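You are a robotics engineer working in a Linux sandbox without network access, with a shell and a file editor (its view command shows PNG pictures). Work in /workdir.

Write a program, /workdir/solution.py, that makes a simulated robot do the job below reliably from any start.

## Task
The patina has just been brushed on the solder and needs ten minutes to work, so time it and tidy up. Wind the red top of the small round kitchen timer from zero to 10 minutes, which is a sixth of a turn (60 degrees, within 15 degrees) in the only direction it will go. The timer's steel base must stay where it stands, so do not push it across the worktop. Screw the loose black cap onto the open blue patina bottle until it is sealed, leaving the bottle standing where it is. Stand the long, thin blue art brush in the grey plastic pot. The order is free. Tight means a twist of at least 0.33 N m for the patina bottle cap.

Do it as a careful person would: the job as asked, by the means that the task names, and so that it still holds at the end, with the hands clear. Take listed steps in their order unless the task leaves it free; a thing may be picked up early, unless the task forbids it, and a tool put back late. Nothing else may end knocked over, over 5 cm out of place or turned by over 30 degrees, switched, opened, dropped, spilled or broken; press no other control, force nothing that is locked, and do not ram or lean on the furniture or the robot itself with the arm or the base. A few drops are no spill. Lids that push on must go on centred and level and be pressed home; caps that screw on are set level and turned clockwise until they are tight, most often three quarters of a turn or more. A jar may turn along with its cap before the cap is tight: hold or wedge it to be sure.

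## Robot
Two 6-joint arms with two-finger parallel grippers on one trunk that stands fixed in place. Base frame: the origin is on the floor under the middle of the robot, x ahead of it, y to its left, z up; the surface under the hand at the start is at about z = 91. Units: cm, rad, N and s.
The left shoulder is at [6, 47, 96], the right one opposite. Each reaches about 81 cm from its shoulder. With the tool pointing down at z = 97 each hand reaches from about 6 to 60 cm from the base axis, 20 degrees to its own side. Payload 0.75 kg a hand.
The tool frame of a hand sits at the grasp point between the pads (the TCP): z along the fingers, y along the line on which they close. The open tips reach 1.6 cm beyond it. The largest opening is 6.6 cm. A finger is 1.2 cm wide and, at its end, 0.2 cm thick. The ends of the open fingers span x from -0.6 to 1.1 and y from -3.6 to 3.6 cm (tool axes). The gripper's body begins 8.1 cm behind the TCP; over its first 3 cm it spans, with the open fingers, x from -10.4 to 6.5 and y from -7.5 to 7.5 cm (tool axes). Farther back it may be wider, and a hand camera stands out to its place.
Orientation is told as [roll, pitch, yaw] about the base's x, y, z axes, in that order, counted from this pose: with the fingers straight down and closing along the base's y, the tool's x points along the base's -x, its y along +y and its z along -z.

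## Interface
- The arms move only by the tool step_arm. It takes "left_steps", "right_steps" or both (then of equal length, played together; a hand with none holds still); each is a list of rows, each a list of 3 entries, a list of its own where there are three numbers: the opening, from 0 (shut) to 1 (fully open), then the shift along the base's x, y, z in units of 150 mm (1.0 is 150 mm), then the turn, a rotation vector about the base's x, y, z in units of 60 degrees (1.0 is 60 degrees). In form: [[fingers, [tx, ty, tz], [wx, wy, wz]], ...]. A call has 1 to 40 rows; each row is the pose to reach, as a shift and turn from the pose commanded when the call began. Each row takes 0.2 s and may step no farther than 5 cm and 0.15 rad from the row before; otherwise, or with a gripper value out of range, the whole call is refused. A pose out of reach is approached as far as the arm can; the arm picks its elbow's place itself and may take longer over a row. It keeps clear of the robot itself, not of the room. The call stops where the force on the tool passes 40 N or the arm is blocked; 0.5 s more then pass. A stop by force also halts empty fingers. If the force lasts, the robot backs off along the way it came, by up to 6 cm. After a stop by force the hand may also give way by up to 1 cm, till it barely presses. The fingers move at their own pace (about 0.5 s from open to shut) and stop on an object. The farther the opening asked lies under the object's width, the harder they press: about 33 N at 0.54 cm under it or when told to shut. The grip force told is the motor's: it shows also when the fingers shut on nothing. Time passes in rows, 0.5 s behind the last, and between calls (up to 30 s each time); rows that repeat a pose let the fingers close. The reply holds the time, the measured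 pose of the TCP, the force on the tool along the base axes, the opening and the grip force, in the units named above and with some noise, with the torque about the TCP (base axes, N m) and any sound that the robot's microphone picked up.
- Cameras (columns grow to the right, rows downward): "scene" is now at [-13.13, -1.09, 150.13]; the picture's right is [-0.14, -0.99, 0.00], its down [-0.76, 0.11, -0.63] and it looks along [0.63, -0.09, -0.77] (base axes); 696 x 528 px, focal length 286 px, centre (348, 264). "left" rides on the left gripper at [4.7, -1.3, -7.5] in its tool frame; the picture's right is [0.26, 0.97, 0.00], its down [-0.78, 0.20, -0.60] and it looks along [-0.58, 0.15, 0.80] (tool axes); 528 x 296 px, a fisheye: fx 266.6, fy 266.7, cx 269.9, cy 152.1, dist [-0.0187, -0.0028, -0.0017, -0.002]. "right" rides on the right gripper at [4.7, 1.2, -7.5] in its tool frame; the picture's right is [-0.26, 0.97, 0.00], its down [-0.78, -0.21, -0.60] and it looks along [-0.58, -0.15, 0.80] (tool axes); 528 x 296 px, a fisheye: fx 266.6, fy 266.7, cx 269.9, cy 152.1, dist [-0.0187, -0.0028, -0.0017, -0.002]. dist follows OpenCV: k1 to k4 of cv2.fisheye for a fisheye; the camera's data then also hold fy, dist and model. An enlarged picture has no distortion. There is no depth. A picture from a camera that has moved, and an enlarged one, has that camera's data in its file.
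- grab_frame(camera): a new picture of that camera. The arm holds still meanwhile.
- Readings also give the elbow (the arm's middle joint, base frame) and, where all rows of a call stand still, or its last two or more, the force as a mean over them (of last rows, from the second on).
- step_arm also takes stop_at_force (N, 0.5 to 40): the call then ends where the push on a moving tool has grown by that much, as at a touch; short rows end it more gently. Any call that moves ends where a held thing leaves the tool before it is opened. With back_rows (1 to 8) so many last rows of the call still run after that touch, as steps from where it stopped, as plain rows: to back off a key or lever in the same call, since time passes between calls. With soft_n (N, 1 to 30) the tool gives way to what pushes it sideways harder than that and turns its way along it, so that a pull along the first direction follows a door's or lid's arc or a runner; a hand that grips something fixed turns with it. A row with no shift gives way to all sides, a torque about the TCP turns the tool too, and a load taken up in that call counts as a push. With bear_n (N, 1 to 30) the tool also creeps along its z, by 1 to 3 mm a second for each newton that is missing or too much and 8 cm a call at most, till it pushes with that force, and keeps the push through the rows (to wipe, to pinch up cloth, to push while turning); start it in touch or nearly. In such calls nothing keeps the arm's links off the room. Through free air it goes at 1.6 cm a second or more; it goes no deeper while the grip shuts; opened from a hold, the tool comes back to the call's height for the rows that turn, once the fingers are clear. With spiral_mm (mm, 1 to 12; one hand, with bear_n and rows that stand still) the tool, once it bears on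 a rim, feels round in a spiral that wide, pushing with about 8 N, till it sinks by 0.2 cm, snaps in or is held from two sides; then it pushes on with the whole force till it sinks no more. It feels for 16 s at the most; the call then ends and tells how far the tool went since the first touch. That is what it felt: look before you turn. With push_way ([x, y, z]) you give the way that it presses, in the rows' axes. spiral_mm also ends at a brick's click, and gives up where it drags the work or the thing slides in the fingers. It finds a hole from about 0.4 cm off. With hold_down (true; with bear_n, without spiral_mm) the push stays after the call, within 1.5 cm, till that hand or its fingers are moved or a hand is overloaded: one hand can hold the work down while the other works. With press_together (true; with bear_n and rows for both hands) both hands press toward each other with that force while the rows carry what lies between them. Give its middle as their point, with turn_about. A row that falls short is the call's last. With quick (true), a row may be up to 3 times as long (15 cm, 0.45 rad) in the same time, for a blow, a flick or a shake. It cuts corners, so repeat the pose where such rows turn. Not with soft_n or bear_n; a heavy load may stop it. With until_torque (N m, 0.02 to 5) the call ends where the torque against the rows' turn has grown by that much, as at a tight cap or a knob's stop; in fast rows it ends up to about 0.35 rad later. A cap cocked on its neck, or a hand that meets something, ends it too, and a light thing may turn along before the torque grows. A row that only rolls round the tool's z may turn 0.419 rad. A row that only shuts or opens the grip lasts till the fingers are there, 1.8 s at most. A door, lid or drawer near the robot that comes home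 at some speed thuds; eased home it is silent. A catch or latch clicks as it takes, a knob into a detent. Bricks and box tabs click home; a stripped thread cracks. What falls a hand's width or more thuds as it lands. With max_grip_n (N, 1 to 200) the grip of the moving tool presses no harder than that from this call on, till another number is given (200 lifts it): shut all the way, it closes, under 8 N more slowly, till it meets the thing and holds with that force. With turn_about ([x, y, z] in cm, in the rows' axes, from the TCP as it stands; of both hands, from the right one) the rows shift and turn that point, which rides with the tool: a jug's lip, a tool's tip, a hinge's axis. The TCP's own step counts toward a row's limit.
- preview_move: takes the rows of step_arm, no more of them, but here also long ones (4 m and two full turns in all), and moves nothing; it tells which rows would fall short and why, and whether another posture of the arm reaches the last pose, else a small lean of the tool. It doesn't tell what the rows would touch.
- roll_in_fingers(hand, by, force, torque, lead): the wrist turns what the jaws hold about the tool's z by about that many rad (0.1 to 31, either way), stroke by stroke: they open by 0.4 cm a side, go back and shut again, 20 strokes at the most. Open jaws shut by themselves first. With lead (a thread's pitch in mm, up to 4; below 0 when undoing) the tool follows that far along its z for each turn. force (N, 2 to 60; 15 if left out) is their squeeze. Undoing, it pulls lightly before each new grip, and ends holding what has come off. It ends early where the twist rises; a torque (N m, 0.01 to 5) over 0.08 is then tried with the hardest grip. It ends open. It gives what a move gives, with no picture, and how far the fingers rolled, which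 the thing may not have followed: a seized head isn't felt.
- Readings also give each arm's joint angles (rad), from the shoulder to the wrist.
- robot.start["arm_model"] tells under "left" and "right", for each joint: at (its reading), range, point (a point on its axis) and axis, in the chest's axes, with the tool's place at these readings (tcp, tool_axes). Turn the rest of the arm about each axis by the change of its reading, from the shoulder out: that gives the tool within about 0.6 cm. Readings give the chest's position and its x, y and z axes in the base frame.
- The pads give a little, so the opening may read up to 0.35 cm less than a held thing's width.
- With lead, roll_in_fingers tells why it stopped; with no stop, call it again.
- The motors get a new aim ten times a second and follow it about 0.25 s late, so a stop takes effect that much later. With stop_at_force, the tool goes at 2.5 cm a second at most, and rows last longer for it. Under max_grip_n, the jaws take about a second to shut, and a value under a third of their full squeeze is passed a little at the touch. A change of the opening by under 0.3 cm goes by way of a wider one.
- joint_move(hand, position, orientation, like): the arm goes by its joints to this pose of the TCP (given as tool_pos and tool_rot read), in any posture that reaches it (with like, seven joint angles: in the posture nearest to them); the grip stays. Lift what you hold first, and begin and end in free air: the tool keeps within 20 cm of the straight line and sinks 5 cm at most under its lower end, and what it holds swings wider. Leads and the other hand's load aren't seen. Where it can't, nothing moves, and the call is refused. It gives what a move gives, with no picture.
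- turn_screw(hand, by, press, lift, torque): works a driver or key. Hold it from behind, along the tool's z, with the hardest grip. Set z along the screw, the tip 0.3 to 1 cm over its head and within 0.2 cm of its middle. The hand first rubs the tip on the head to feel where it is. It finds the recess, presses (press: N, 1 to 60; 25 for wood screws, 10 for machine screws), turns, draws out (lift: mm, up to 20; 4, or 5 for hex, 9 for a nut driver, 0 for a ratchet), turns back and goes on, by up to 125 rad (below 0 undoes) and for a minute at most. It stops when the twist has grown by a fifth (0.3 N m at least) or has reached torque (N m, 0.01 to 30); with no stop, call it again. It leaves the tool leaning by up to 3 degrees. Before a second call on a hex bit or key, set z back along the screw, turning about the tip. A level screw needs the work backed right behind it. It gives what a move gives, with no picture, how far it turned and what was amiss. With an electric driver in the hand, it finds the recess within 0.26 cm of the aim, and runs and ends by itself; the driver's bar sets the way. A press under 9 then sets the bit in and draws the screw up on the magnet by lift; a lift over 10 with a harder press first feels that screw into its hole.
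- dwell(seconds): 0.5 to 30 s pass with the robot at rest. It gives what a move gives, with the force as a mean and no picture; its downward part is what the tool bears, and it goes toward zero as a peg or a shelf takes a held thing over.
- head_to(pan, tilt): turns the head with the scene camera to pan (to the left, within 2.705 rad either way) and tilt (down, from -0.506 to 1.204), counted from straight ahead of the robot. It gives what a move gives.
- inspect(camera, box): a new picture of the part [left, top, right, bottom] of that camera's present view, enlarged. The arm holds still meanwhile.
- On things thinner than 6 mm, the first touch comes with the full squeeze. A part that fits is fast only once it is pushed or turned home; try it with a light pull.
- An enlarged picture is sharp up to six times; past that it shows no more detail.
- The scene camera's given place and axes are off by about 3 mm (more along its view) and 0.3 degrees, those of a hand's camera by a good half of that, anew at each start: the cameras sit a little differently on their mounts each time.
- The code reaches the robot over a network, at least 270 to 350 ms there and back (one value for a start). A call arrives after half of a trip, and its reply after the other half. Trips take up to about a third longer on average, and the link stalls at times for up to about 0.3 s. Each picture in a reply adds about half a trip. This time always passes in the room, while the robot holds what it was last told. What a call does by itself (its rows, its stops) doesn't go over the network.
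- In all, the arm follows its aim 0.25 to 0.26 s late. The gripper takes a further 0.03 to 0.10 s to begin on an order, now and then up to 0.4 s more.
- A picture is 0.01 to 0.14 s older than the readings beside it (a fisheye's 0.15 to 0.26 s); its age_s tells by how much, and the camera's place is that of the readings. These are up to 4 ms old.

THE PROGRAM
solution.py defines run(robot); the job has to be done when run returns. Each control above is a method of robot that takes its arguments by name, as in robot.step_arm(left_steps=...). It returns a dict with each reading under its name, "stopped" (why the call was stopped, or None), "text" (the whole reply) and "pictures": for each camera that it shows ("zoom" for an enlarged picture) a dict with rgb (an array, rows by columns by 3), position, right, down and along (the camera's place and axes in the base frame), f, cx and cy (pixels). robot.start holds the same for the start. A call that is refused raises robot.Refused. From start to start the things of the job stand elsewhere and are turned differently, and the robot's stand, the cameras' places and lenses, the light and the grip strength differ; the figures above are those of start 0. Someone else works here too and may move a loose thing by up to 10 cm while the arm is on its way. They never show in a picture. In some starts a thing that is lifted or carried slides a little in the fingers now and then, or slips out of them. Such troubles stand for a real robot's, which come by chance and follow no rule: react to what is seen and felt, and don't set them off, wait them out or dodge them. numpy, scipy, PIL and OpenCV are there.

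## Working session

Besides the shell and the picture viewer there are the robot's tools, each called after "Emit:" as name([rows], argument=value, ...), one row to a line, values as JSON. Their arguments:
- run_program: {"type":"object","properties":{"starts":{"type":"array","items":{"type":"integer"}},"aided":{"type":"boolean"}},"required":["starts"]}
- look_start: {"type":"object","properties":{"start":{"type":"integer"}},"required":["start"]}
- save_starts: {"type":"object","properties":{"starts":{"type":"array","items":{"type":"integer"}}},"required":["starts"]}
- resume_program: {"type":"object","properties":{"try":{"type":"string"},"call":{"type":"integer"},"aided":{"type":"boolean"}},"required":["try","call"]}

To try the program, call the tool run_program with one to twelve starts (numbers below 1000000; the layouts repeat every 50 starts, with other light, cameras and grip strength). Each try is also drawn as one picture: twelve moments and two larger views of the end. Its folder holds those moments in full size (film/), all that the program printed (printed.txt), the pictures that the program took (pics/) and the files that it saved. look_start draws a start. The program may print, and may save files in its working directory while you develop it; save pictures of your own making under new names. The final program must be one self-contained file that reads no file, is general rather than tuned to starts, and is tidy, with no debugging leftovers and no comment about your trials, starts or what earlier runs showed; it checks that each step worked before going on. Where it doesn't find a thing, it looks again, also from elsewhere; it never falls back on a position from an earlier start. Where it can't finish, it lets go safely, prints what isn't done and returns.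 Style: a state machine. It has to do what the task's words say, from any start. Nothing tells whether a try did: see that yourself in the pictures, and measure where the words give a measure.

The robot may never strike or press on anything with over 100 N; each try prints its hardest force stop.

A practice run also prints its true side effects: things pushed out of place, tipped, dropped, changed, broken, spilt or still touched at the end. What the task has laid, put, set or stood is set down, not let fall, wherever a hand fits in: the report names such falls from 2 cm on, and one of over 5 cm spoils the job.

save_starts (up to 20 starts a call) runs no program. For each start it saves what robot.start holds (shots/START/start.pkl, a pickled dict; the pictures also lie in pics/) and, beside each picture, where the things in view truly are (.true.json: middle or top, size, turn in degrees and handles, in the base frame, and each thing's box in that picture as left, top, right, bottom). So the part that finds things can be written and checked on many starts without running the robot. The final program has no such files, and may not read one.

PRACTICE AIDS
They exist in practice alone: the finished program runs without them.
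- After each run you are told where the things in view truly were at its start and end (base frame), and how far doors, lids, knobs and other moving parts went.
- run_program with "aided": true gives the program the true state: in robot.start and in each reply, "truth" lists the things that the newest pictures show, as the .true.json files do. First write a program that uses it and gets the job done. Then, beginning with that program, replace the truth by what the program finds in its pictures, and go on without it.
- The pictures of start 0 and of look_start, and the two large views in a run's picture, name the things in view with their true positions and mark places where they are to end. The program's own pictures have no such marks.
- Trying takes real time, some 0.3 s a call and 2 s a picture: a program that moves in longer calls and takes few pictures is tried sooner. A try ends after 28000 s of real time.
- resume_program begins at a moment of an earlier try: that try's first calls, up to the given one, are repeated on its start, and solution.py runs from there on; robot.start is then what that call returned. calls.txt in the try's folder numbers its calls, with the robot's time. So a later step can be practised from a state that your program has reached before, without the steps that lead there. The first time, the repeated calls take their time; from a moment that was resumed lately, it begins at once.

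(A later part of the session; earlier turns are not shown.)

```bash
cd /workdir && cat src/plan.py; cat src/geo.py
```

```text
from arm import *  # DEV

# ---------------------------------------------------------------- choosing how to take hold

TILTS = (0.0, 0.15, 0.3, 0.42, 0.54, 0.66)
HOVER = np.array([0.0, 0.0, -4.8])
CAP_OPENING, BRUSH_OPENING = 5.0, 2.8
CAP_ON_TABLE, CAP_ON_EDGE, CAP_ON_RIM, CAP_SEATED = 0.8, 1.55, 15.6, 14.6


class Plan:
    """Poses that an arm is to take in turn, with what else was chosen for them."""

    def __init__(self, cost, poses, **choices):
        self.cost, self.poses, self.arm, self.path = cost, poses, None, None
        self.__dict__.update(choices)


def cost_of(plan):
    return plan.cost if plan else np.inf


def strain(arm, q, width, touching):
    """How awkward a posture is: stretched, near a limit or close to things. Infinite if it won't do."""
    bend, margin = q[2] + arm.offsets[2] - STRAIGHT_ELBOW, joint_margin(q)
    if bend < 0.4 or margin < 0.06 or abs(q[4]) < 0.18:
        return np.inf
    gap = min(arm.clearance(q, width, touching), 3 * arm.wrist_gap(q))
    if gap < 0.6:
        return np.inf
    return (2 * ramp(bend, 0.7, 0.4) ** 2 + ramp(margin, 0.3, 0.06) + ramp(abs(q[4]), 0.35, 0.18)
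            + 2 * ramp(gap, 2.5, 0.6) ** 2)


def best_plan(arm, plans, width, touching=None, sequel=None):
    """The least awkward plan, counting in the plan that sequel makes to follow it; None if none will do."""
    best = None
    for plan in sorted(plans, key=cost_of):
        if plan.cost >= cost_of(best):
            break
        options = list(takewhile(len, map(arm.postures, plan.poses)))
        if len(options) < len(plan.poses):
            continue
        paths, costs = np.swapaxes(options, 0, 1), [np.inf, np.inf]
        for wrist, path in enumerate(paths):
            if np.all(np.abs(np.diff(path, axis=0)) < 0.9) and min(map(joint_margin, path)) > 0.06:
                way_down = [arm.raised(path[0], plan.poses[0].p[2] - TABLE_Z + rise) for rise in (4, 8)]
                costs[wrist] = max(strain(arm, q, width, touching) for q in [*way_down, *path]) + abs(path[0, 3]) / 20
        plan.cost, plan.arm, plan.path = plan.cost + min(costs), arm, paths[np.argmin(costs)]
        if sequel and plan.cost < cost_of(best):
            plan.cost += sequel(plan)
        best = min(best, plan, key=cost_of)
    return best


def hovering(pose):
    return Pose(pose(HOVER), pose.R)


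def pinch(point, axes, below):
    """The pose that has a point between the pads, with the fingertips reaching this far below it."""
    corner = 0.55 * abs(axes[2, 0])
    return Pose(point - axes @ (0.3, 0.0, 1.6 + (below - corner) / axes[2, 2]), axes)


def cap_grasp(xy, height, axes):
    return pinch(above(xy, height), axes, 0.58)


def timer_grasp(xy, axes):
    return pinch(above(xy, 4.5), axes, 0.6)


def brush_grasp(brush, distance, axes):
    return pinch(brush.at(distance), axes, BRUSH_RADIUS - abs(axes[2, 1]))


def plan_look(arm, xy, tilts=TILTS):
    """A pose from which the hand's camera sees the worktop round xy."""
    plans = []
    for tilt, yaw, height in product(tilts, (0.0, -0.4, 0.4), (21.0, 17.0)):
        axes = tool_axes(bearing(arm.hand, xy) + yaw, tilt)
        pose = Pose(above(xy, 0) - axes @ (-2.5, 0.0, height / np.cos(tilt)), axes)
        plans.append(Plan(2 * tilt + abs(yaw) + (21 - height) / 8, [pose]))
    return best_plan(arm, plans, FULL_OPENING)


def plan_cap_pick(arm, xy, bottle):
    """How to pick up the cap at a tilt that also serves to screw it onto the bottle."""
    plans = []
    for tilt in (*TILTS, 0.8):
        screwing = cost_of(plan_screwing(arm, bottle, [tilt]))
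        for yaw in np.linspace(-2.8, 2.8, 29):
            pose = cap_grasp(xy, CAP_ON_TABLE, tool_axes(bearing(arm.hand, xy) + yaw, tilt))
            plans.append(Plan(screwing + 0.2 * abs(yaw), [hovering(pose), pose]))
    return best_plan(arm, plans, CAP_OPENING, "cap")


def plan_probe(arm, xy):
    """How to put the shut fingertips into the cap's middle, which they reach only if it is open above."""
    plans = []
    for tilt, yaw in product(TILTS, np.linspace(-2.8, 2.8, 15)):
        pose = pinch(above(xy, CAP_ON_TABLE), tool_axes(bearing(arm.hand, xy) + yaw, tilt), 0.0)
        plans.append(Plan(4 * tilt + 0.2 * abs(yaw), [Pose(pose(1.3 * HOVER), pose.R), pose]))
    return best_plan(arm, plans, CAP_OPENING, "cap")


def plan_rolling(arm, xy, yaws, heights):
    """How to roll the cap over, a quarter turn for each new height of its middle."""
    plans = []
    for tilt, yaw in product((0.8, 0.9, 1.0, 1.1), yaws):
        turning = [tool_axes(yaw, tilt - angle) for angle in np.linspace(0, np.pi / 2, 6)]
        arc = [Pose(above(xy, 0) - axes @ (0.3, 0.0, 1.2), axes) for axes in turning]
        low = [pose.shifted(min(heights) * EZ) for pose in arc]
        plans.append(Plan(2 * tilt, [hovering(low[0]), *low, hovering(low[-1])], arc=arc))
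    return best_plan(arm, plans, CAP_OPENING, "cap")


def plan_screwing(arm, xy, tilts=TILTS):
    """How to turn the cap of the bottle at xy: the hand's tilt, and how far a stroke reaches back and on."""
    best = None
    yaws = np.linspace(2.8, -2.8, 57)
    for tilt in takewhile(lambda tilt: 4 * tilt < cost_of(best), tilts):
        poses = [cap_grasp(xy, CAP_SEATED, tool_axes(bearing(arm.hand, xy) + yaw, tilt)) for yaw in yaws]
        strains = np.array([strain(arm, options[0], CAP_OPENING, "bottle") if options else np.inf
                            for options in map(arm.postures, poses)] + [np.inf])
        plans = []
        for entry in np.flatnonzero(np.isfinite(strains)):
            blocked = np.flatnonzero(strains > max(1.3, strains[entry] + 0.5))
            back = yaws[max(blocked[blocked < entry], default=-1) + 1] - yaws[entry]
            onward = yaws[entry] - yaws[blocked[blocked > entry][0] - 1]
            if onward > 0.25:
                cost = 4 * tilt + 6 * max(1.0 - back - onward, 0) + max(0.6 - onward, 0) + 0.3 * abs(yaws[entry])
                plans.append(Plan(cost, [hovering(poses[entry]), poses[entry]], back=back, onward=onward))
        best = min(best, best_plan(arm, plans, CAP_OPENING, "bottle"), key=cost_of)
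    return best


def plan_hold(arm, xy):
    """How to take the bottle at xy from the side so that the other hand has room to turn its cap."""
    other = arm.rig.arms[OTHER[arm.hand]]
    unhindered = cost_of(plan_screwing(other, xy))

    def hindrance(plan):
        arm.supposed = plan.path[-1]
        cost = cost_of(plan_screwing(other, xy))
        arm.supposed = None
        return cost - unhindered

    plans = []
    for tilt, yaw, height, depth in product((1.3, 1.4, 1.5, 1.58), np.linspace(-0.75, 0.75, 11), (8, 9.6), (0, 0.7)):
        axes = tool_axes(bearing(arm.hand, xy) + yaw, tilt)
        pose = Pose(above(xy, height) - depth * axes[:, 2], axes)
        cost = 3 * abs(tilt - 1.5) + 0.5 * abs(yaw) + 0.5 * depth + 0.1 * (height - 8)
        plans.append(Plan(cost, [hovering(pose), pose]))
    return best_plan(arm, plans, FULL_OPENING, "bottle", hindrance) if unhindered < np.inf else None


def plan_carry(arm, xy, spot):
    """How to take the bottle by its cap from xy to a spot, if nothing stands between."""
    swept = np.column_stack([np.linspace(above(xy, 1), above(spot, 1), 10), np.full(10, 2.6)])
    for name, (place, bulk) in arm.rig.obstacles.items():
        if name != "bottle":
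            gaps = [post_gap(balls, place, *bulk[0]) for balls in (swept, swept[[0, -1]])]
            if gaps[0] < max(0.3, min(1.5, gaps[1] - 0.1)):
                return None
    plans = []
    for tilt, yaw in product(TILTS, (0.0, -0.5, 0.5)):
        axes = tool_axes(bearing(arm.hand, xy) + yaw, tilt)
        here, there = cap_grasp(xy, CAP_SEATED, axes), cap_grasp(spot, CAP_SEATED, axes)
        plans.append(Plan(4 * tilt + abs(yaw), [hovering(here), here, there, hovering(there)]))
    return best_plan(arm, plans, CAP_OPENING, "bottle")


def plan_winding(arm, xy, angle):
    plans = []
    for tilt, yaw in product(TILTS, np.linspace(-1.8, 1.8, 25)):
        pose = timer_grasp(xy, tool_axes(bearing(arm.hand, xy) + yaw + angle / 2, tilt))
        arc = [pose.turned(-share * angle, xy) for share in np.linspace(0, 1, 4)]
        plans.append(Plan(4 * tilt + 0.3 * abs(yaw), [hovering(arc[0]), *arc, hovering(arc[-1])], angle=angle))
    return best_plan(arm, plans, FULL_OPENING, "timer")


def plan_brush_pick(arm, brush, distances, sequel=None):
    """How to pinch the lying brush at one of these distances from its tip, best the first."""
    along = np.arctan2(brush.axis[1], brush.axis[0])
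    plans = []
    for distance, tilt, flip, roll in product(distances, np.linspace(-0.8, 0.8, 17), (0, np.pi), (0, -0.25, 0.25)):
        pose = brush_grasp(brush, distance, turn(roll * brush.axis) @ tool_axes(along + flip, tilt))
        plans.append(Plan(2 * abs(tilt) + 8 * abs(roll) + 0.3 * abs(distance - distances[0]),
                          [hovering(pose), pose], distance=distance, held=brush.moved(pose.inv())))
    return best_plan(arm, plans, BRUSH_OPENING, sequel=sequel)


def places_for_brush(pick):
    """Poses, the best first, that draw the pinched brush nearer the shoulder and onto bare worktop."""
    arm, pose, line = pick.arm, pick.poses[1], np.linspace(-1, BRUSH_LENGTH, 24)
    options = []
    for distance, way, angle in product((4, 6, 9, 12, 16), np.linspace(-1.2, 1.2, 9), np.linspace(-1.2, 1.2, 9)):
        goal = pose.turned(angle, pose.p).shifted(-distance * heading(bearing(arm.hand, pose.p) + way))
        brush = pick.held.moved(goal)
        swept = np.vstack([pick.held.moved(pose.toward(goal, share)).at(line) for share in (0.4, 0.7, 1.0)])
        balls = np.column_stack([swept, np.full(len(swept), 1.2)])
        if all(post_gap(balls, xy, *bulk[0]) > 0 for xy, bulk in arm.rig.obstacles.values()):
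            bare = arm.rig.worktop.bare(np.vstack([brush.at(line) + side * goal.R[:, 1] for side in (-1.5, 0, 1.5)]))
            too_far = max(np.linalg.norm(brush.at(14) - shoulder(arm.hand)) - 61, 0)
            options.append((0.1 * distance + abs(angle) + 0.4 * too_far - 4 * bare, goal))
    for _, goal in sorted(options, key=lambda option: option[0]):
        if best_plan(arm, [Plan(0, [pose, pose.toward(goal, 0.5), goal, hovering(goal)])], BRUSH_OPENING):
            yield goal


def plan_standing(arm, held, pot):
    """How to lower the held brush, handle first, to the floor of the pot, and to back away."""
    plans = []
    upright = turn(np.arccos(held.axis[2]) * unit(np.cross(held.axis, EZ)))
    leans = [(0.0, 0.0)] + list(product((0.17, 0.33), np.arange(6) * np.pi / 3))
    for spin, (lean, toward) in product(np.arange(20) * np.pi / 10, leans):
        axes = rot_z(spin) @ upright
        outward = heading(np.arctan2(axes[1, 2], axes[0, 2]) + toward)
        axes = turn(lean * np.cross(EZ, outward)) @ axes
        tips = np.linspace(above(pot, POT_RIM + 3.0), above(pot, POT_FLOOR + 0.3) - 4.5 * lean * outward, 4)
        poses = [Pose(tip - axes @ held.tip, axes) for tip in tips]
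        plans.append(Plan(1.5 * (0.33 - lean) + 0.3 * (1 - np.cos(toward)), poses + [hovering(poses[-1])], tips=tips))
    return best_plan(arm, plans, FULL_OPENING)
from contextlib import contextmanager, suppress
from enum import Enum, auto
from itertools import islice, product, takewhile

import cv2
import numpy as np
from scipy.optimize import least_squares
from scipy.spatial.transform import Rotation

# ---------------------------------------------------------------- geometry

TABLE_Z = 91.0
EX, EY, EZ = np.eye(3)
DOWN = np.diag([-1.0, 1.0, -1.0])
SIDE = {"left": 1.0, "right": -1.0}
OTHER = {"left": "right", "right": "left"}
FULL_OPENING = 6.6

UPPER_ARM, FOREARM, HAND_LENGTH = 30.585, 30.0, 19.973
UPPER_ARM_ELEVATION = 1.3749
JOINT_LOW = np.array([-3.054, -1.815, 0.035, -3.054, -1.832, -3.054])
JOINT_HIGH = np.array([3.054, 1.221, 3.106, 3.054, 2.199, 3.054])


def turn(vector):
    return Rotation.from_rotvec(np.asarray(vector, float)).as_matrix()


def rotvec(matrix):
    return Rotation.from_matrix(matrix).as_rotvec()


def unit(vector):
    return np.asarray(vector, float) / np.linalg.norm(vector, axis=-1, keepdims=True)


def heading(angle):
    return np.array([np.cos(angle), np.sin(angle), 0.0])


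def wrap(angle):
    return (angle + np.pi) % (2 * np.pi) - np.pi


def above(xy, height):
    return np.array([xy[0], xy[1], TABLE_Z + height])


def rot_x(a):
    c, s = np.cos(a), np.sin(a)
    return np.array([[1, 0, 0], [0, c, -s], [0, s, c]])


def rot_y(a):
    c, s = np.cos(a), np.sin(a)
    return np.array([[c, 0, s], [0, 1, 0], [-s, 0, c]])


def rot_z(a):
    c, s = np.cos(a), np.sin(a)
    return np.array([[c, -s, 0], [s, c, 0], [0, 0, 1]])


def tool_axes(yaw, tilt=0.0):
    """Fingers closing level, leaning from straight down by tilt toward the heading yaw."""
    return rot_z(yaw) @ rot_y(-tilt) @ DOWN


class Pose:
    """A rigid transform: position p and axes R."""

    def __init__(self, p, R):
        self.p, self.R = np.array(p, float), np.array(R, float)

    def __matmul__(self, other):
        return Pose(self.p + self.R @ other.p, self.R @ other.R)

    def __call__(self, points):
        return np.asarray(points, float) @ self.R.T + self.p

    def inv(self):
        return Pose(-self.R.T @ self.p, self.R.T)

    def shifted(self, vector):
        return Pose(self.p + vector, self.R)

    def turned(self, angle, xy):
        """This pose turned about the upright through xy."""
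        return Pose(above(xy, 0) + rot_z(angle) @ (self.p - above(xy, 0)), rot_z(angle) @ self.R)

    def toward(self, other, share):
        return Pose(self.p + share * (other.p - self.p),
                    turn(share * rotvec(other.R @ self.R.T)) @ self.R)

    def gap(self, other):
        return np.linalg.norm(other.p - self.p), np.linalg.norm(rotvec(other.R @ self.R.T))


CAMERA_MOUNT = {"left": Pose([4.71, -1.245, -7.6], turn([-0.5436, -0.4184, 1.2640])),
                "right": Pose([4.71, 1.245, -7.6], turn([-0.4480, -0.5821, 1.7592]))}
FLANGE = rot_y(-np.pi / 2) @ DOWN


def shoulder(hand):
    return np.array([6.0, 47.0 * SIDE[hand], 96.0])


def bearing(hand, point):
    """Heading from the hand's shoulder to a point."""
    origin = shoulder(hand)
    return np.arctan2(point[1] - origin[1], point[0] - origin[0])


def arm_points(hand, q):
    """Elbow, wrist and tool pose at the joint angles q."""
    s = -SIDE[hand]
    waist = rot_z(s * q[0])
    elbow = shoulder(hand) + UPPER_ARM * (waist @ rot_y(q[1] - UPPER_ARM_ELEVATION))[:, 0]
    forearm = waist @ rot_y(q[1] + q[2] - np.pi / 2)
    wrist = elbow + FOREARM * forearm[:, 0]
    axes = forearm @ rot_x(s * q[3]) @ rot_y(q[4]) @ rot_x(s * q[5]) @ FLANGE
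    return elbow, wrist, Pose(wrist + HAND_LENGTH * axes[:, 2], axes)


def postures(hand, pose):
    """The two sets of joint angles (wrist flipped or not) for a pose; none if it is too far."""
    s = -SIDE[hand]
    w = pose.p - HAND_LENGTH * pose.R[:, 2] - shoulder(hand)
    reach = np.linalg.norm(w)
    if not 5.0 < reach < UPPER_ARM + FOREARM:
        return []
    azimuth = np.arctan2(w[1], w[0])
    elevation = np.arcsin(w[2] / reach)
    at_shoulder = np.arccos((UPPER_ARM ** 2 + reach ** 2 - FOREARM ** 2) / (2 * UPPER_ARM * reach))
    at_wrist = np.arccos((FOREARM ** 2 + reach ** 2 - UPPER_ARM ** 2) / (2 * FOREARM * reach))
    q1 = UPPER_ARM_ELEVATION - elevation - at_shoulder
    q2 = np.pi / 2 - q1 - elevation + at_wrist
    m = (rot_z(azimuth) @ rot_y(at_wrist - elevation)).T @ pose.R @ FLANGE.T
    bend = np.arccos(np.clip(m[0, 0], -1, 1))
    roll, spin = np.arctan2(m[1, 0], -m[2, 0]), np.arctan2(m[0, 1], m[0, 2])
    return [np.array([s * azimuth, q1, q2, s * roll, bend, s * spin]),
            np.array([s * azimuth, q1, q2, s * wrap(roll + np.pi), -bend, s * wrap(spin + np.pi)])]


def joint_margin(q):
    return min(np.min(q - JOINT_LOW), np.min(JOINT_HIGH - q))

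from tracing import trace, trace_call, trace_follow, truth, screwed  # DEV
```

```bash
cd /workdir && cat src/things.py; cat src/tracing.py
```

```text
from cam import *  # DEV

# ---------------------------------------------------------------- finding the things


def ramp(value, low, high):
    return np.clip((value - low) / (high - low), 0.0, 1.0)


def hues(view):
    """How much each pixel has of each thing's colour, after balancing on the worktop's brown."""
    if view.hues is None:
        pixels = view.rgb[::3, ::3].astype(np.float32)
        brown = is_brown(pixels)
        neutral = np.float32([180, 135, 80])
        gain = neutral / (np.median(pixels[brown], axis=0) + 1) if brown.sum() > 300 else np.float32(1)
        balanced = cv2.GaussianBlur(view.rgb.astype(np.float32) * gain, (0, 0), 0.6)
        r, g, b = np.log(balanced + 15).transpose(2, 0, 1)
        view.hues = {
            "red": np.maximum(ramp(r - g, 0.5, 1.1) * ramp(b - g, -0.9, -0.5), ramp(r - g, 0.85, 1.25)),
            "blue": ramp(b - r, 0.05, 0.45) * ramp(g - r, 0.0, 0.15) * ramp(b, 3.8, 4.3),
            "grey": ramp(b - r, -0.6, -0.25) * ramp(b - r, 0.45, 0.25) * ramp(abs(r - g), 0.3, 0.18)
                    * ramp(g, 3.9, 4.3) * ramp(g, 5.55, 5.25),
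            "black": ramp(np.maximum(balanced[..., 0], balanced[..., 2]), 135, 55),
            "shade": ramp(g, 5.5, 4.2),
        }
    return view.hues


class Round:
    """A thing of revolution.

    core: colour, radius and height of a ball that fills its most telling part.
    parts: convex parts, each a colour and rings (radius, height).
    bulk: upright cylinders (radius, height) that enclose it.
    lying: the bearing of its axis if it lies on its side.
    """

    def __init__(self, core, parts, bulk, lying=None):
        self.core, self.parts, self.bulk, self.lying = core, parts, bulk, lying

    def points(self, xy, rings):
        points = np.vstack([circle(xy, *ring) for ring in rings])
        if self.lying is None:
            return points
        return Pose(above(xy, self.core[2]), rot_z(self.lying) @ rot_y(np.pi / 2))(points - points.mean(axis=0))


POT_FLOOR, POT_RIM = 0.4, 10.0
BOTTLE_SHOULDER = ("blue", [(2.55, 9.55), (2.52, 10.6), (1.66, 12.1)])
TIMER = Round(("red", 2.5, 5.5), [("red", [(3.1, 4.85), (2.86, 5.55), (1.9, 6.2)])], [(3.1, 6.2)])
CAP = Round(("black", 1.55, 0.8), [("black", [(1.55, 0.1), (1.52, 1.58)])], [(1.55, 1.6)])
CAPS_ON_SIDE = [Round(("black", 1.55, 1.55), CAP.parts, [(1.75, 3.1)], angle) for angle in np.arange(16) * np.pi / 16]
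POT = Round(("grey", 3.2, 5.5), [("grey", [(2.8, 0.2), (3.68, 9.9)])], [(3.7, 10.0)])
OPEN_BOTTLE = Round(("blue", 2.2, 11.3),
                    [BOTTLE_SHOULDER, ("blue", [(1.23, 13.22), (1.22, 14.83)]),
                     ("black", [(1.5, 13.0), (1.55, 13.13)]), ("shade", [(1.09, 14.83)])],
                    [(2.6, 11.5), (1.6, 14.8)])
CAPPED_BOTTLE = Round(("blue", 2.2, 11.3), [BOTTLE_SHOULDER, ("black", [(1.55, 13.05), (1.52, 15.3)])],
                      [(2.6, 11.5), (1.6, 15.4)])


def circle(xy, radius, height, count=48):
    angles = np.arange(count) * 2 * np.pi / count
    return above(xy, height) + radius * np.column_stack([np.cos(angles), np.sin(angles), 0 * angles])


def outline(view, points, count=48):
    """Evenly spaced points on the outline of a convex solid, and its normals in the picture."""
    pixels = view.project(points)
    order = cv2.convexHull(pixels.astype(np.float32), returnPoints=False).ravel()
    order = np.append(order, order[0])
    run = np.append(0, np.cumsum(np.linalg.norm(np.diff(pixels[order], axis=0), axis=1)))
    steps = np.arange(count) * run[-1] / count
    edge = np.column_stack([np.interp(steps, run, axis) for axis in points[order].T])
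    pixels = view.project(edge)
    tangent = np.roll(pixels, -1, axis=0) - np.roll(pixels, 1, axis=0)
    normals = tangent[:, ::-1] * (1, -1)
    return edge, normals / (np.linalg.norm(normals, axis=1, keepdims=True) + 1e-9)


def edge_strength(image, pixels, normals, offsets, width):
    """How much the image drops from inside to outside at each offset along each normal."""
    def at(shift):
        return sample(image, pixels[:, None] + normals[:, None] * (offsets + shift)[None, :, None])

    return sum(at(-k * width) - at(k * width) for k in (0.35, 0.7, 1.0)) / 3


def colour_patch(view, shape, xy):
    """How well the view shows a patch of the shape's colour and size at each place of a grid."""
    colour, radius, height = shape.core
    centres = np.concatenate([xy, np.full_like(xy[..., :1], TABLE_Z + height)], axis=-1)
    across = unit(np.cross(centres - view.pose.p, EX))
    upward = unit(np.cross(centres - view.pose.p, across))
    score = 0.0
    for angle in np.arange(8) * np.pi / 4:
        spoke = radius * (np.cos(angle) * across + np.sin(angle) * upward)
        inner, outer = view.project(centres + 0.55 * spoke), view.project(centres + 1.7 * spoke)
        score += (sample(hues(view)[colour], inner) - sample(hues(view)[colour], outer)) * view.shows(inner)
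    return score / 8


def likely_places(view, shape, near=None):
    """The places on the worktop, or near one place, where the shape's colour shows best."""
    grid = np.stack(np.mgrid[18:72:0.5, -54:56:0.5], axis=-1)
    score = cv2.GaussianBlur(colour_patch(view, shape, grid), (0, 0), 1.0)
    peaks = (score == cv2.dilate(score, np.ones((15, 15)))) & (score > 0.2)
    if near is not None:
        peaks &= np.linalg.norm(grid - near, axis=-1) < 14
    return grid[peaks][np.argsort(-score[peaks])[:3]]


def fit_round(view, shape, xy, search=1.5):
    """Fits a shape's outline near xy. Gives its place and the share of the outline that is seen."""
    xy = np.array(xy[:2], float)
    per_cm = view.focal[0] / np.linalg.norm(above(xy, shape.parts[0][1][-1][1]) - view.pose.p)
    width = max(2.0, 0.12 * per_cm)
    for reach in (search, 0.25, 0.06):
        steps = np.linspace(-reach, reach, 25)
        shifts = np.stack(np.meshgrid(steps, steps), axis=-1).reshape(-1, 2)
        offsets = np.linspace(-2.5, 2.5, 121) * reach * per_cm
        scores = []
        for colour, rings in shape.parts:
            edge, normals = outline(view, shape.points(xy, rings))
            pixels = view.project(edge)
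            strength = edge_strength(hues(view)[colour], pixels, normals, offsets,
                                     max(width, reach * per_cm / 6))
            strength *= view.shows(pixels)[:, None]
            slope = np.column_stack([np.sum((view.project(edge + 0.1 * axis) - pixels) * normals, axis=1)
                                     for axis in (EX, EY)]) / 0.1
            index = np.clip(np.round(slope @ shifts.T / (offsets[1] - offsets[0])) + 60, 0, 120)
            scores.append(np.take_along_axis(strength, index.astype(int), axis=1))
        scores = np.maximum(np.vstack(scores), 0)
        best = np.argmax(scores.sum(axis=0))
        xy = xy + shifts[best]
    return xy, float(np.mean(scores[:, best] > 0.22))


def outline_kept(before, after, part, xy):
    """The share of a part's visible outline that lies on the same pixels in two pictures."""
    colour, rings = part
    edge, normals = outline(before, np.vstack([circle(xy, *ring) for ring in rings]), 96)
    pixels, offsets = before.project(edge), np.linspace(-8, 8, 65)
    first, second = [edge_strength(hues(view)[colour], pixels, normals, offsets, 2.0) for view in (before, after)]
    visible = (first.max(axis=1) > 0.3) & before.shows(pixels)
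    kept = (second.max(axis=1) > 0.2) & (np.abs(offsets[first.argmax(axis=1)] - offsets[second.argmax(axis=1)]) < 1.3)
    return np.sum(visible & kept) / max(visible.sum(), 1)


def fit_held_cap(view, guess, swivel):
    """Fits the pose of the held cap (origin under its middle) in the tool's frame; it may swivel by so much."""
    image = cv2.GaussianBlur(np.sqrt(view.rgb.astype(np.float32) + 10) / 4, (0, 0), 1.0)
    spokes = np.array([heading(angle) for angle in np.arange(72) * np.pi / 36])
    sight = unit(guess(EZ) - view.pose.p)
    facing = spokes @ unit((guess.R.T @ -sight) * (1, 1, 0))
    top, bottom = spokes[facing < (1.1 if swivel else -0.4)], spokes[facing > 0.5]
    model = np.vstack([1.48 * top + 1.58 * EZ, 1.54 * bottom + 0.03 * EZ])
    along = np.cross(EZ, np.vstack([top, bottom]))
    per_cm = view.focal[0] / np.linalg.norm(guess(EZ) - view.pose.p)

    def moved(pose, x):
        axes = rot_y(x[3]) @ pose.R
        return Pose(pose(EZ) + x[0] * np.cross(sight, EY) + x[1] * EY + x[2] * sight - axes[:, 2], axes)

    pose = guess
    for reach, counts in (((0.9, 0.45, 0.6, 0), (37, 19, 7, 1)), ((0.08, 0.06, 0.3, swivel), (9, 7, 9, 11)),
                          ((0.03, 0.02, 0.12, 0.3 * swivel), (13, 7, 13, 9))):
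        shifts = np.stack(np.meshgrid(*[np.linspace(-r, r, n) for r, n in zip(reach, counts)]), -1).reshape(-1, 4)
        pixels = view.project(pose(model))
        normals = unit((view.project(pose(model + 0.02 * along)) - pixels)[:, ::-1] * (1, -1))
        slope = np.column_stack([np.sum((view.project(moved(pose, step)(model)) - pixels) * normals, axis=1)
                                 for step in np.eye(4) * 0.02]) / 0.02
        wanted = slope @ shifts.T
        offsets = np.linspace(-1, 1, 201) * np.abs(wanted).max()
        width = max(0.045, reach[0] / 12) * per_cm
        strength = np.linalg.norm(edge_strength(image, pixels, normals, offsets, width), axis=-1)
        index = np.round(wanted / (offsets[1] - offsets[0])).astype(int) + 100
        scores = np.take_along_axis(np.sqrt(strength), index, axis=1)
        best = np.argmax(scores.sum(axis=0))
        pose = moved(pose, shifts[best])
    return pose, float(np.mean(scores[:, best] > 0.4))


BRUSH_LENGTH, HANDLE_LENGTH, BRUSH_RADIUS = 22.5, 16.6, 0.45


class Brush:
    """The tip of the brush's handle and the direction from it to the bristles."""

    def __init__(self, tip, axis):
        self.tip, self.axis = np.array(tip, float), unit(axis)

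    def at(self, distance):
        return self.tip + np.multiply.outer(distance, self.axis)

    def moved(self, pose):
        return Brush(pose(self.tip), pose.R @ self.axis)

    def gap(self, other):
        return max(np.linalg.norm(self.at(end) - other.at(end)) for end in (0, HANDLE_LENGTH))


def handle_width(distance):
    return np.interp(distance, [0, 4, 13.5, HANDLE_LENGTH], [0.25, 0.48, 0.8, 0.6], left=0, right=0)


def match_handle(view, line):
    """The brush whose tapering handle best explains the blue along a line, and how many cm of it show."""
    distances, across = np.arange(-20, 20, 0.2), np.linspace(-1.0, 1.0, 41)
    points = line.at(distances)[:, None]
    pixels = view.project(points + across[:, None] * unit(np.cross(line.axis, points - view.pose.p)))
    blue = sample(hues(view)["blue"], pixels)
    hidden = np.maximum(blue, is_brown(sample(view.rgb, pixels)))[:, 14:27].mean(axis=1) < 0.25
    in_sight = view.shows(pixels).all(axis=1) & ~hidden
    ways = np.array(list(product(np.arange(-17, 17, 0.1), (1, -1))))
    from_tip = (distances - ways[:, :1]) * ways[:, 1:]
    errors = np.minimum(np.abs(0.05 * blue.sum(axis=1) - handle_width(from_tip)), 0.5) * in_sight
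    best = np.argmin(errors.sum(axis=1))
    shown = np.sum(in_sight & (handle_width(from_tip[best]) > 0))
    misfit = errors[best, np.abs(from_tip[best] - HANDLE_LENGTH / 2) < 11].sum() / max(shown, 1)
    match_handle.info = misfit  # DEV
    start, sense = ways[best]
    return Brush(line.at(start), sense * line.axis), 0.2 * shown * ramp(misfit, 0.25, 0.12)


def find_brush(views, least, near=None):
    """The lying brush, if at least so many cm of its handle show in one of the views, anywhere or near a place."""
    found = [(None, least)]
    for view in views:
        _, labels, stats, _ = cv2.connectedComponentsWithStats((hues(view)["blue"] > 0.5).astype(np.uint8))
        for label in np.flatnonzero(stats[1:, cv2.CC_STAT_AREA] > 60) + 1:
            points = view.on_plane(np.argwhere(labels == label)[:, ::-1], BRUSH_RADIUS)[:, :2]
            dx, dy, x, y = cv2.fitLine(points.astype(np.float32), cv2.DIST_HUBER, 0.6, 0.01, 0.001).ravel()
            if np.ptp(points @ (dx, dy)) > 4.0:
                brush, shown = match_handle(view, Brush(above((x, y), BRUSH_RADIUS), (dx, dy, 0)))
                if near is None or brush.gap(near) < 2.0:
                    found.append((brush, shown))
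    find_brush.info = sorted(round(float(f[1]), 1) for f in found[1:] if f[1] > 0)  # DEV
    return max(found, key=lambda match: match[1])[0]


def handle_shows(view, brush, distances):
    """How much the brush's line looks like a thin blue stick at these distances from its tip."""
    points = brush.at(distances)[None]
    side = unit(np.cross(brush.axis, points - view.pose.p))
    on, left, right = [sample(hues(view)["blue"], view.project(points + k * side)) for k in (0, 0.9, -0.9)]
    return np.clip(on - np.maximum(left, right), 0, 1)[0]


def fit_held_brush(view, tool, held):
    """The brush in the tool's frame, allowing for a slide and a swivel between the pads; None if unseen."""
    pads = held.at(-held.tip[0] / held.axis[0])
    distances = np.arange(-3.0, HANDLE_LENGTH + 3.0, 0.25)
    sign = np.where((distances > 0) & (distances < HANDLE_LENGTH), 1, -1)
    side = unit(np.cross(tool.R @ held.axis, tool.p - view.pose.p))
    fits = []
    for slide, swivel, aside in product(np.linspace(-3, 3, 21), np.linspace(-0.5, 0.5, 41), np.linspace(-0.6, 0.6, 5)):
        axis = rot_y(swivel) @ held.axis
        guess = Brush(pads - (np.linalg.norm(pads - held.tip) + slide) * axis, axis)
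        shows = handle_shows(view, guess.moved(tool.shifted(aside * side)), distances)
        fits.append((shows @ sign - 0.8 * abs(slide) - 20 * abs(swivel) - 2 * abs(aside),
                     np.mean(shows[sign > 0]), guess))
    _, shown, best = max(fits, key=lambda fit: fit[0])
    return best if shown > 0.35 else None


def stands_in_pot(view, pot):
    """Whether a blue handle that leans on the rim shows against the pot's mouth and goes on above it."""
    distances, best = np.linspace(6.0, 15.5, 39), 0.0
    for foot, rim in product(circle(pot, 2.2, 0.5, 12), circle(pot, 3.0, POT_RIM, 48)):
        brush = Brush(foot, rim - foot)
        seen_at = view.on_plane(view.project(brush.at(distances)), POT_RIM)
        in_mouth = np.linalg.norm(seen_at[:, :2] - pot, axis=1) < 3.3
        if np.linalg.norm((rim - foot)[:2]) > 3.5 and in_mouth.sum() > 4:
            shows = handle_shows(view, brush, distances)
            best = max(best, min(shows[in_mouth].mean(), shows[distances > 11.5].mean()))
    trace("   in pot", best)  # DEV
    stands_in_pot.info = best  # DEV
    return best > 0.45


def timer_side(view, xy, heights):
    """The side of the timer that faces the camera, unrolled at two columns a degree."""
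    facing = np.arctan2(*(view.pose.p[:2] - xy)[::-1])
    spokes = np.array([heading(facing + angle) for angle in np.radians(np.arange(-66, 66, 0.5))])
    points = np.array([above(xy, height) + 3.1 * spokes for height in heights])
    return np.log(sample(view.rgb, view.project(points)).astype(np.float32) + 20)


class Dial:
    """The marks on the timer's scale, and the angle of the base's pointer if that is in sight."""

    def __init__(self, view, xy):
        scale = timer_side(view, xy, np.linspace(3.6, 4.7, 23))[..., 1]
        self.marks = cv2.GaussianBlur(scale, (0, 0), 3.0, sigmaY=1.5) - cv2.blur(scale, (45, 5))
        base = timer_side(view, xy, np.linspace(2.4, 3.0, 7)).mean(axis=0)
        redness = base[:, 0] - base[:, 1]
        seen = redness.max() > np.median(redness) + 0.4
        self.pointer = np.radians(np.argmax(redness) / 2) if seen else None

    def turn_since(self, earlier, expected):
        """How far the scale has turned clockwise on the base; as its marks repeat, near ties go to expected."""
        shifts = np.arange(-40, 161)
        size = self.marks.shape[1]
        match = np.array([np.corrcoef(earlier.marks[:, max(k, 0):size + min(k, 0)].ravel(),
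                                      self.marks[:, max(-k, 0):size - max(k, 0)].ravel())[0, 1] for k in shifts])
        angles = np.radians(shifts / 2)
        trace("   dial", [(shifts[i] / 2, round(match[i], 2)) for i in np.argsort(-match) if match[i] == match[max(i - 16, 0):i + 16].max()][:3], self.pointer, earlier.pointer)  # DEV
        turned = angles[np.argmax(match + 0.3 * (np.abs(angles - expected) < np.radians(8)))]
        if self.pointer is not None and earlier.pointer is not None:
            turned -= earlier.pointer - self.pointer
        return float(turned)


def fit_mount(view, hand):
    """Where a hand's camera sits, from the outline of its fully open fingertips; None if unclear."""
    nominal = CAMERA_MOUNT[hand]
    points, normals = [], []
    for side, (front, back) in ((-SIDE[hand], (0.31, 0.41)), (SIDE[hand], (0.25, 0.72))):
        corners = np.array([[0.83 - front, 4.29], [0.83, 3.29], [-0.19, 3.35], [-1.19, 3.35 + back]])
        for a, b in zip(corners, corners[1:]):
            inward = unit([b[1] - a[1], a[0] - b[0]])
            points += [(x, side * y, 1.6) for x, y in np.linspace(a, b, 12)[1:-1]]
            normals += [(inward[0], side * inward[1], 0.0)] * 10
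    points, normals = np.array(points), np.array(normals)
    light = np.log(view.rgb[..., 0].astype(np.float32) + 60)
    view.pose = nominal
    shift = np.zeros(3)
    for reach in (0.6, 0.1):
        steps = np.linspace(-reach, reach, 21)
        shifts = shift + np.stack(np.meshgrid(steps, steps, steps), axis=-1).reshape(-1, 1, 3)
        contrast = sum(sample(light, view.project(points - shifts - gap * normals))
                       - sample(light, view.project(points - shifts + gap * normals)) for gap in (0.03, 0.07))
        best = np.argmax(np.clip(contrast, 0, 2).sum(axis=1))
        shift = shifts[best, 0]
    sight = unit(1.6 * EZ - nominal.p)
    shift = shift - 0.6 * (shift @ sight) * sight
    return nominal.shifted(shift) if np.mean(contrast[best] > 0.5) > 0.75 else None
import numpy as np, os, pickle, re
np.set_printoptions(precision=2,suppress=True,linewidth=250,legacy='1.25')
STATE={'n':0,'t':0,'f':None,'truth':None,'last':{}}
def fmt(x):
    if isinstance(x,(float,np.floating)): return '%.2f'%x
    if isinstance(x,np.ndarray) and x.ndim==0: return '%.2f'%x
    if isinstance(x,np.ndarray): return '['+' '.join(('%.2f'%v).rstrip('0').rstrip('.') if x.dtype.kind=='f' else str(v) for v in x.ravel())+']'
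    if isinstance(x,(list,tuple)): return '('+' '.join(fmt(v) for v in x)+')'
    if isinstance(x,dict): return '{'+' '.join(k+':'+fmt(v) for k,v in x.items())+'}'
    return str(x)
def trace(*a):
    if 'runs' not in os.getcwd(): return
    if STATE['f'] is None: STATE['f']=open('trace.txt','w',buffering=1)
    print('%d %.0f'%(STATE['n'],STATE['t']),*[fmt(x) for x in a],file=STATE['f'])
KNOWN=('t:','left_','right_','chest','head pan','left joints','right joints','taken','stops so far')
def trace_call(rig,name,args,reply):
    STATE['n']+=1; STATE['t']=reply.get('t',STATE['t'])
    if 'truth' in reply:
        STATE['truth']=reply['truth']
        for t in reply['truth']:
            if 'centre' in t and t['name']!='cotton bud':
                old=STATE['last'].get(t['name']); STATE['last'][t['name']]=t
                if old and np.linalg.norm(np.subtract(old['centre'],t['centre']))>0.8 and min(np.linalg.norm(np.subtract(rig.readings[h+'_tool_pos'],t['centre'])) for h in('left','right'))>9:
                    trace('MOVED',t['name'],np.array(old['centre']),np.array(t['centre']),old.get('yaw'),t.get('yaw'),t.get('tilt'))
    extra=[l for l in reply['text'].split('\n') if not l.startswith(KNOWN) and 'times; it has' not in l]
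    if extra or reply.get('stopped'): trace('  !',name,extra or reply.get('stopped'))
def truth(*names):
    out=[]
    for t in STATE['truth'] or []:
        if t['name'] in names and 'centre' in t: out.append((t['name'].split()[-1],np.array(t['centre']+[t.get('yaw',t.get('now')),t.get('tilt') or 0],float)))
    return out
def screwed():
    T={t['name']:t for t in STATE['truth'] or []}
    if 'patina bottle' in T and 'patina bottle cap' in T:
        b,c=T['patina bottle'],T['patina bottle cap']
        d=np.subtract(c['centre'],b['centre'])
        if d[2]>8 or 'rel0' not in STATE: STATE['rel0']=b['yaw']-c['yaw']
        return 'rel',int((b['yaw']-c['yaw']-STATE['rel0'])%360),d+(0,0,7.4),'b',np.array(b['centre']+[b['yaw'],b['tilt']],float)
def trace_follow(arm,path,sense,press,hold,stopped):
    if 'runs' not in os.getcwd(): return
    trace('   glide',arm.hand,np.round((arm.joints-path[-1])*1000).astype(int),sense.astype(int),arm.pose.p-arm.pose_at(path[-1]).p,'F',arm.reading('ft_force'))
    with open('follow.pkl','ab') as f:
        pickle.dump(dict(hand=arm.hand,path=np.array(path),sense=sense,press=press,hold=hold,stopped=stopped,q=arm.joints,aim=(arm.aim.p,arm.aim.R),F=arm.reading('ft_force'),M=arm.reading('moment'),fr=arm.friction.copy(),w=arm.width,op=arm.opening),f)
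```

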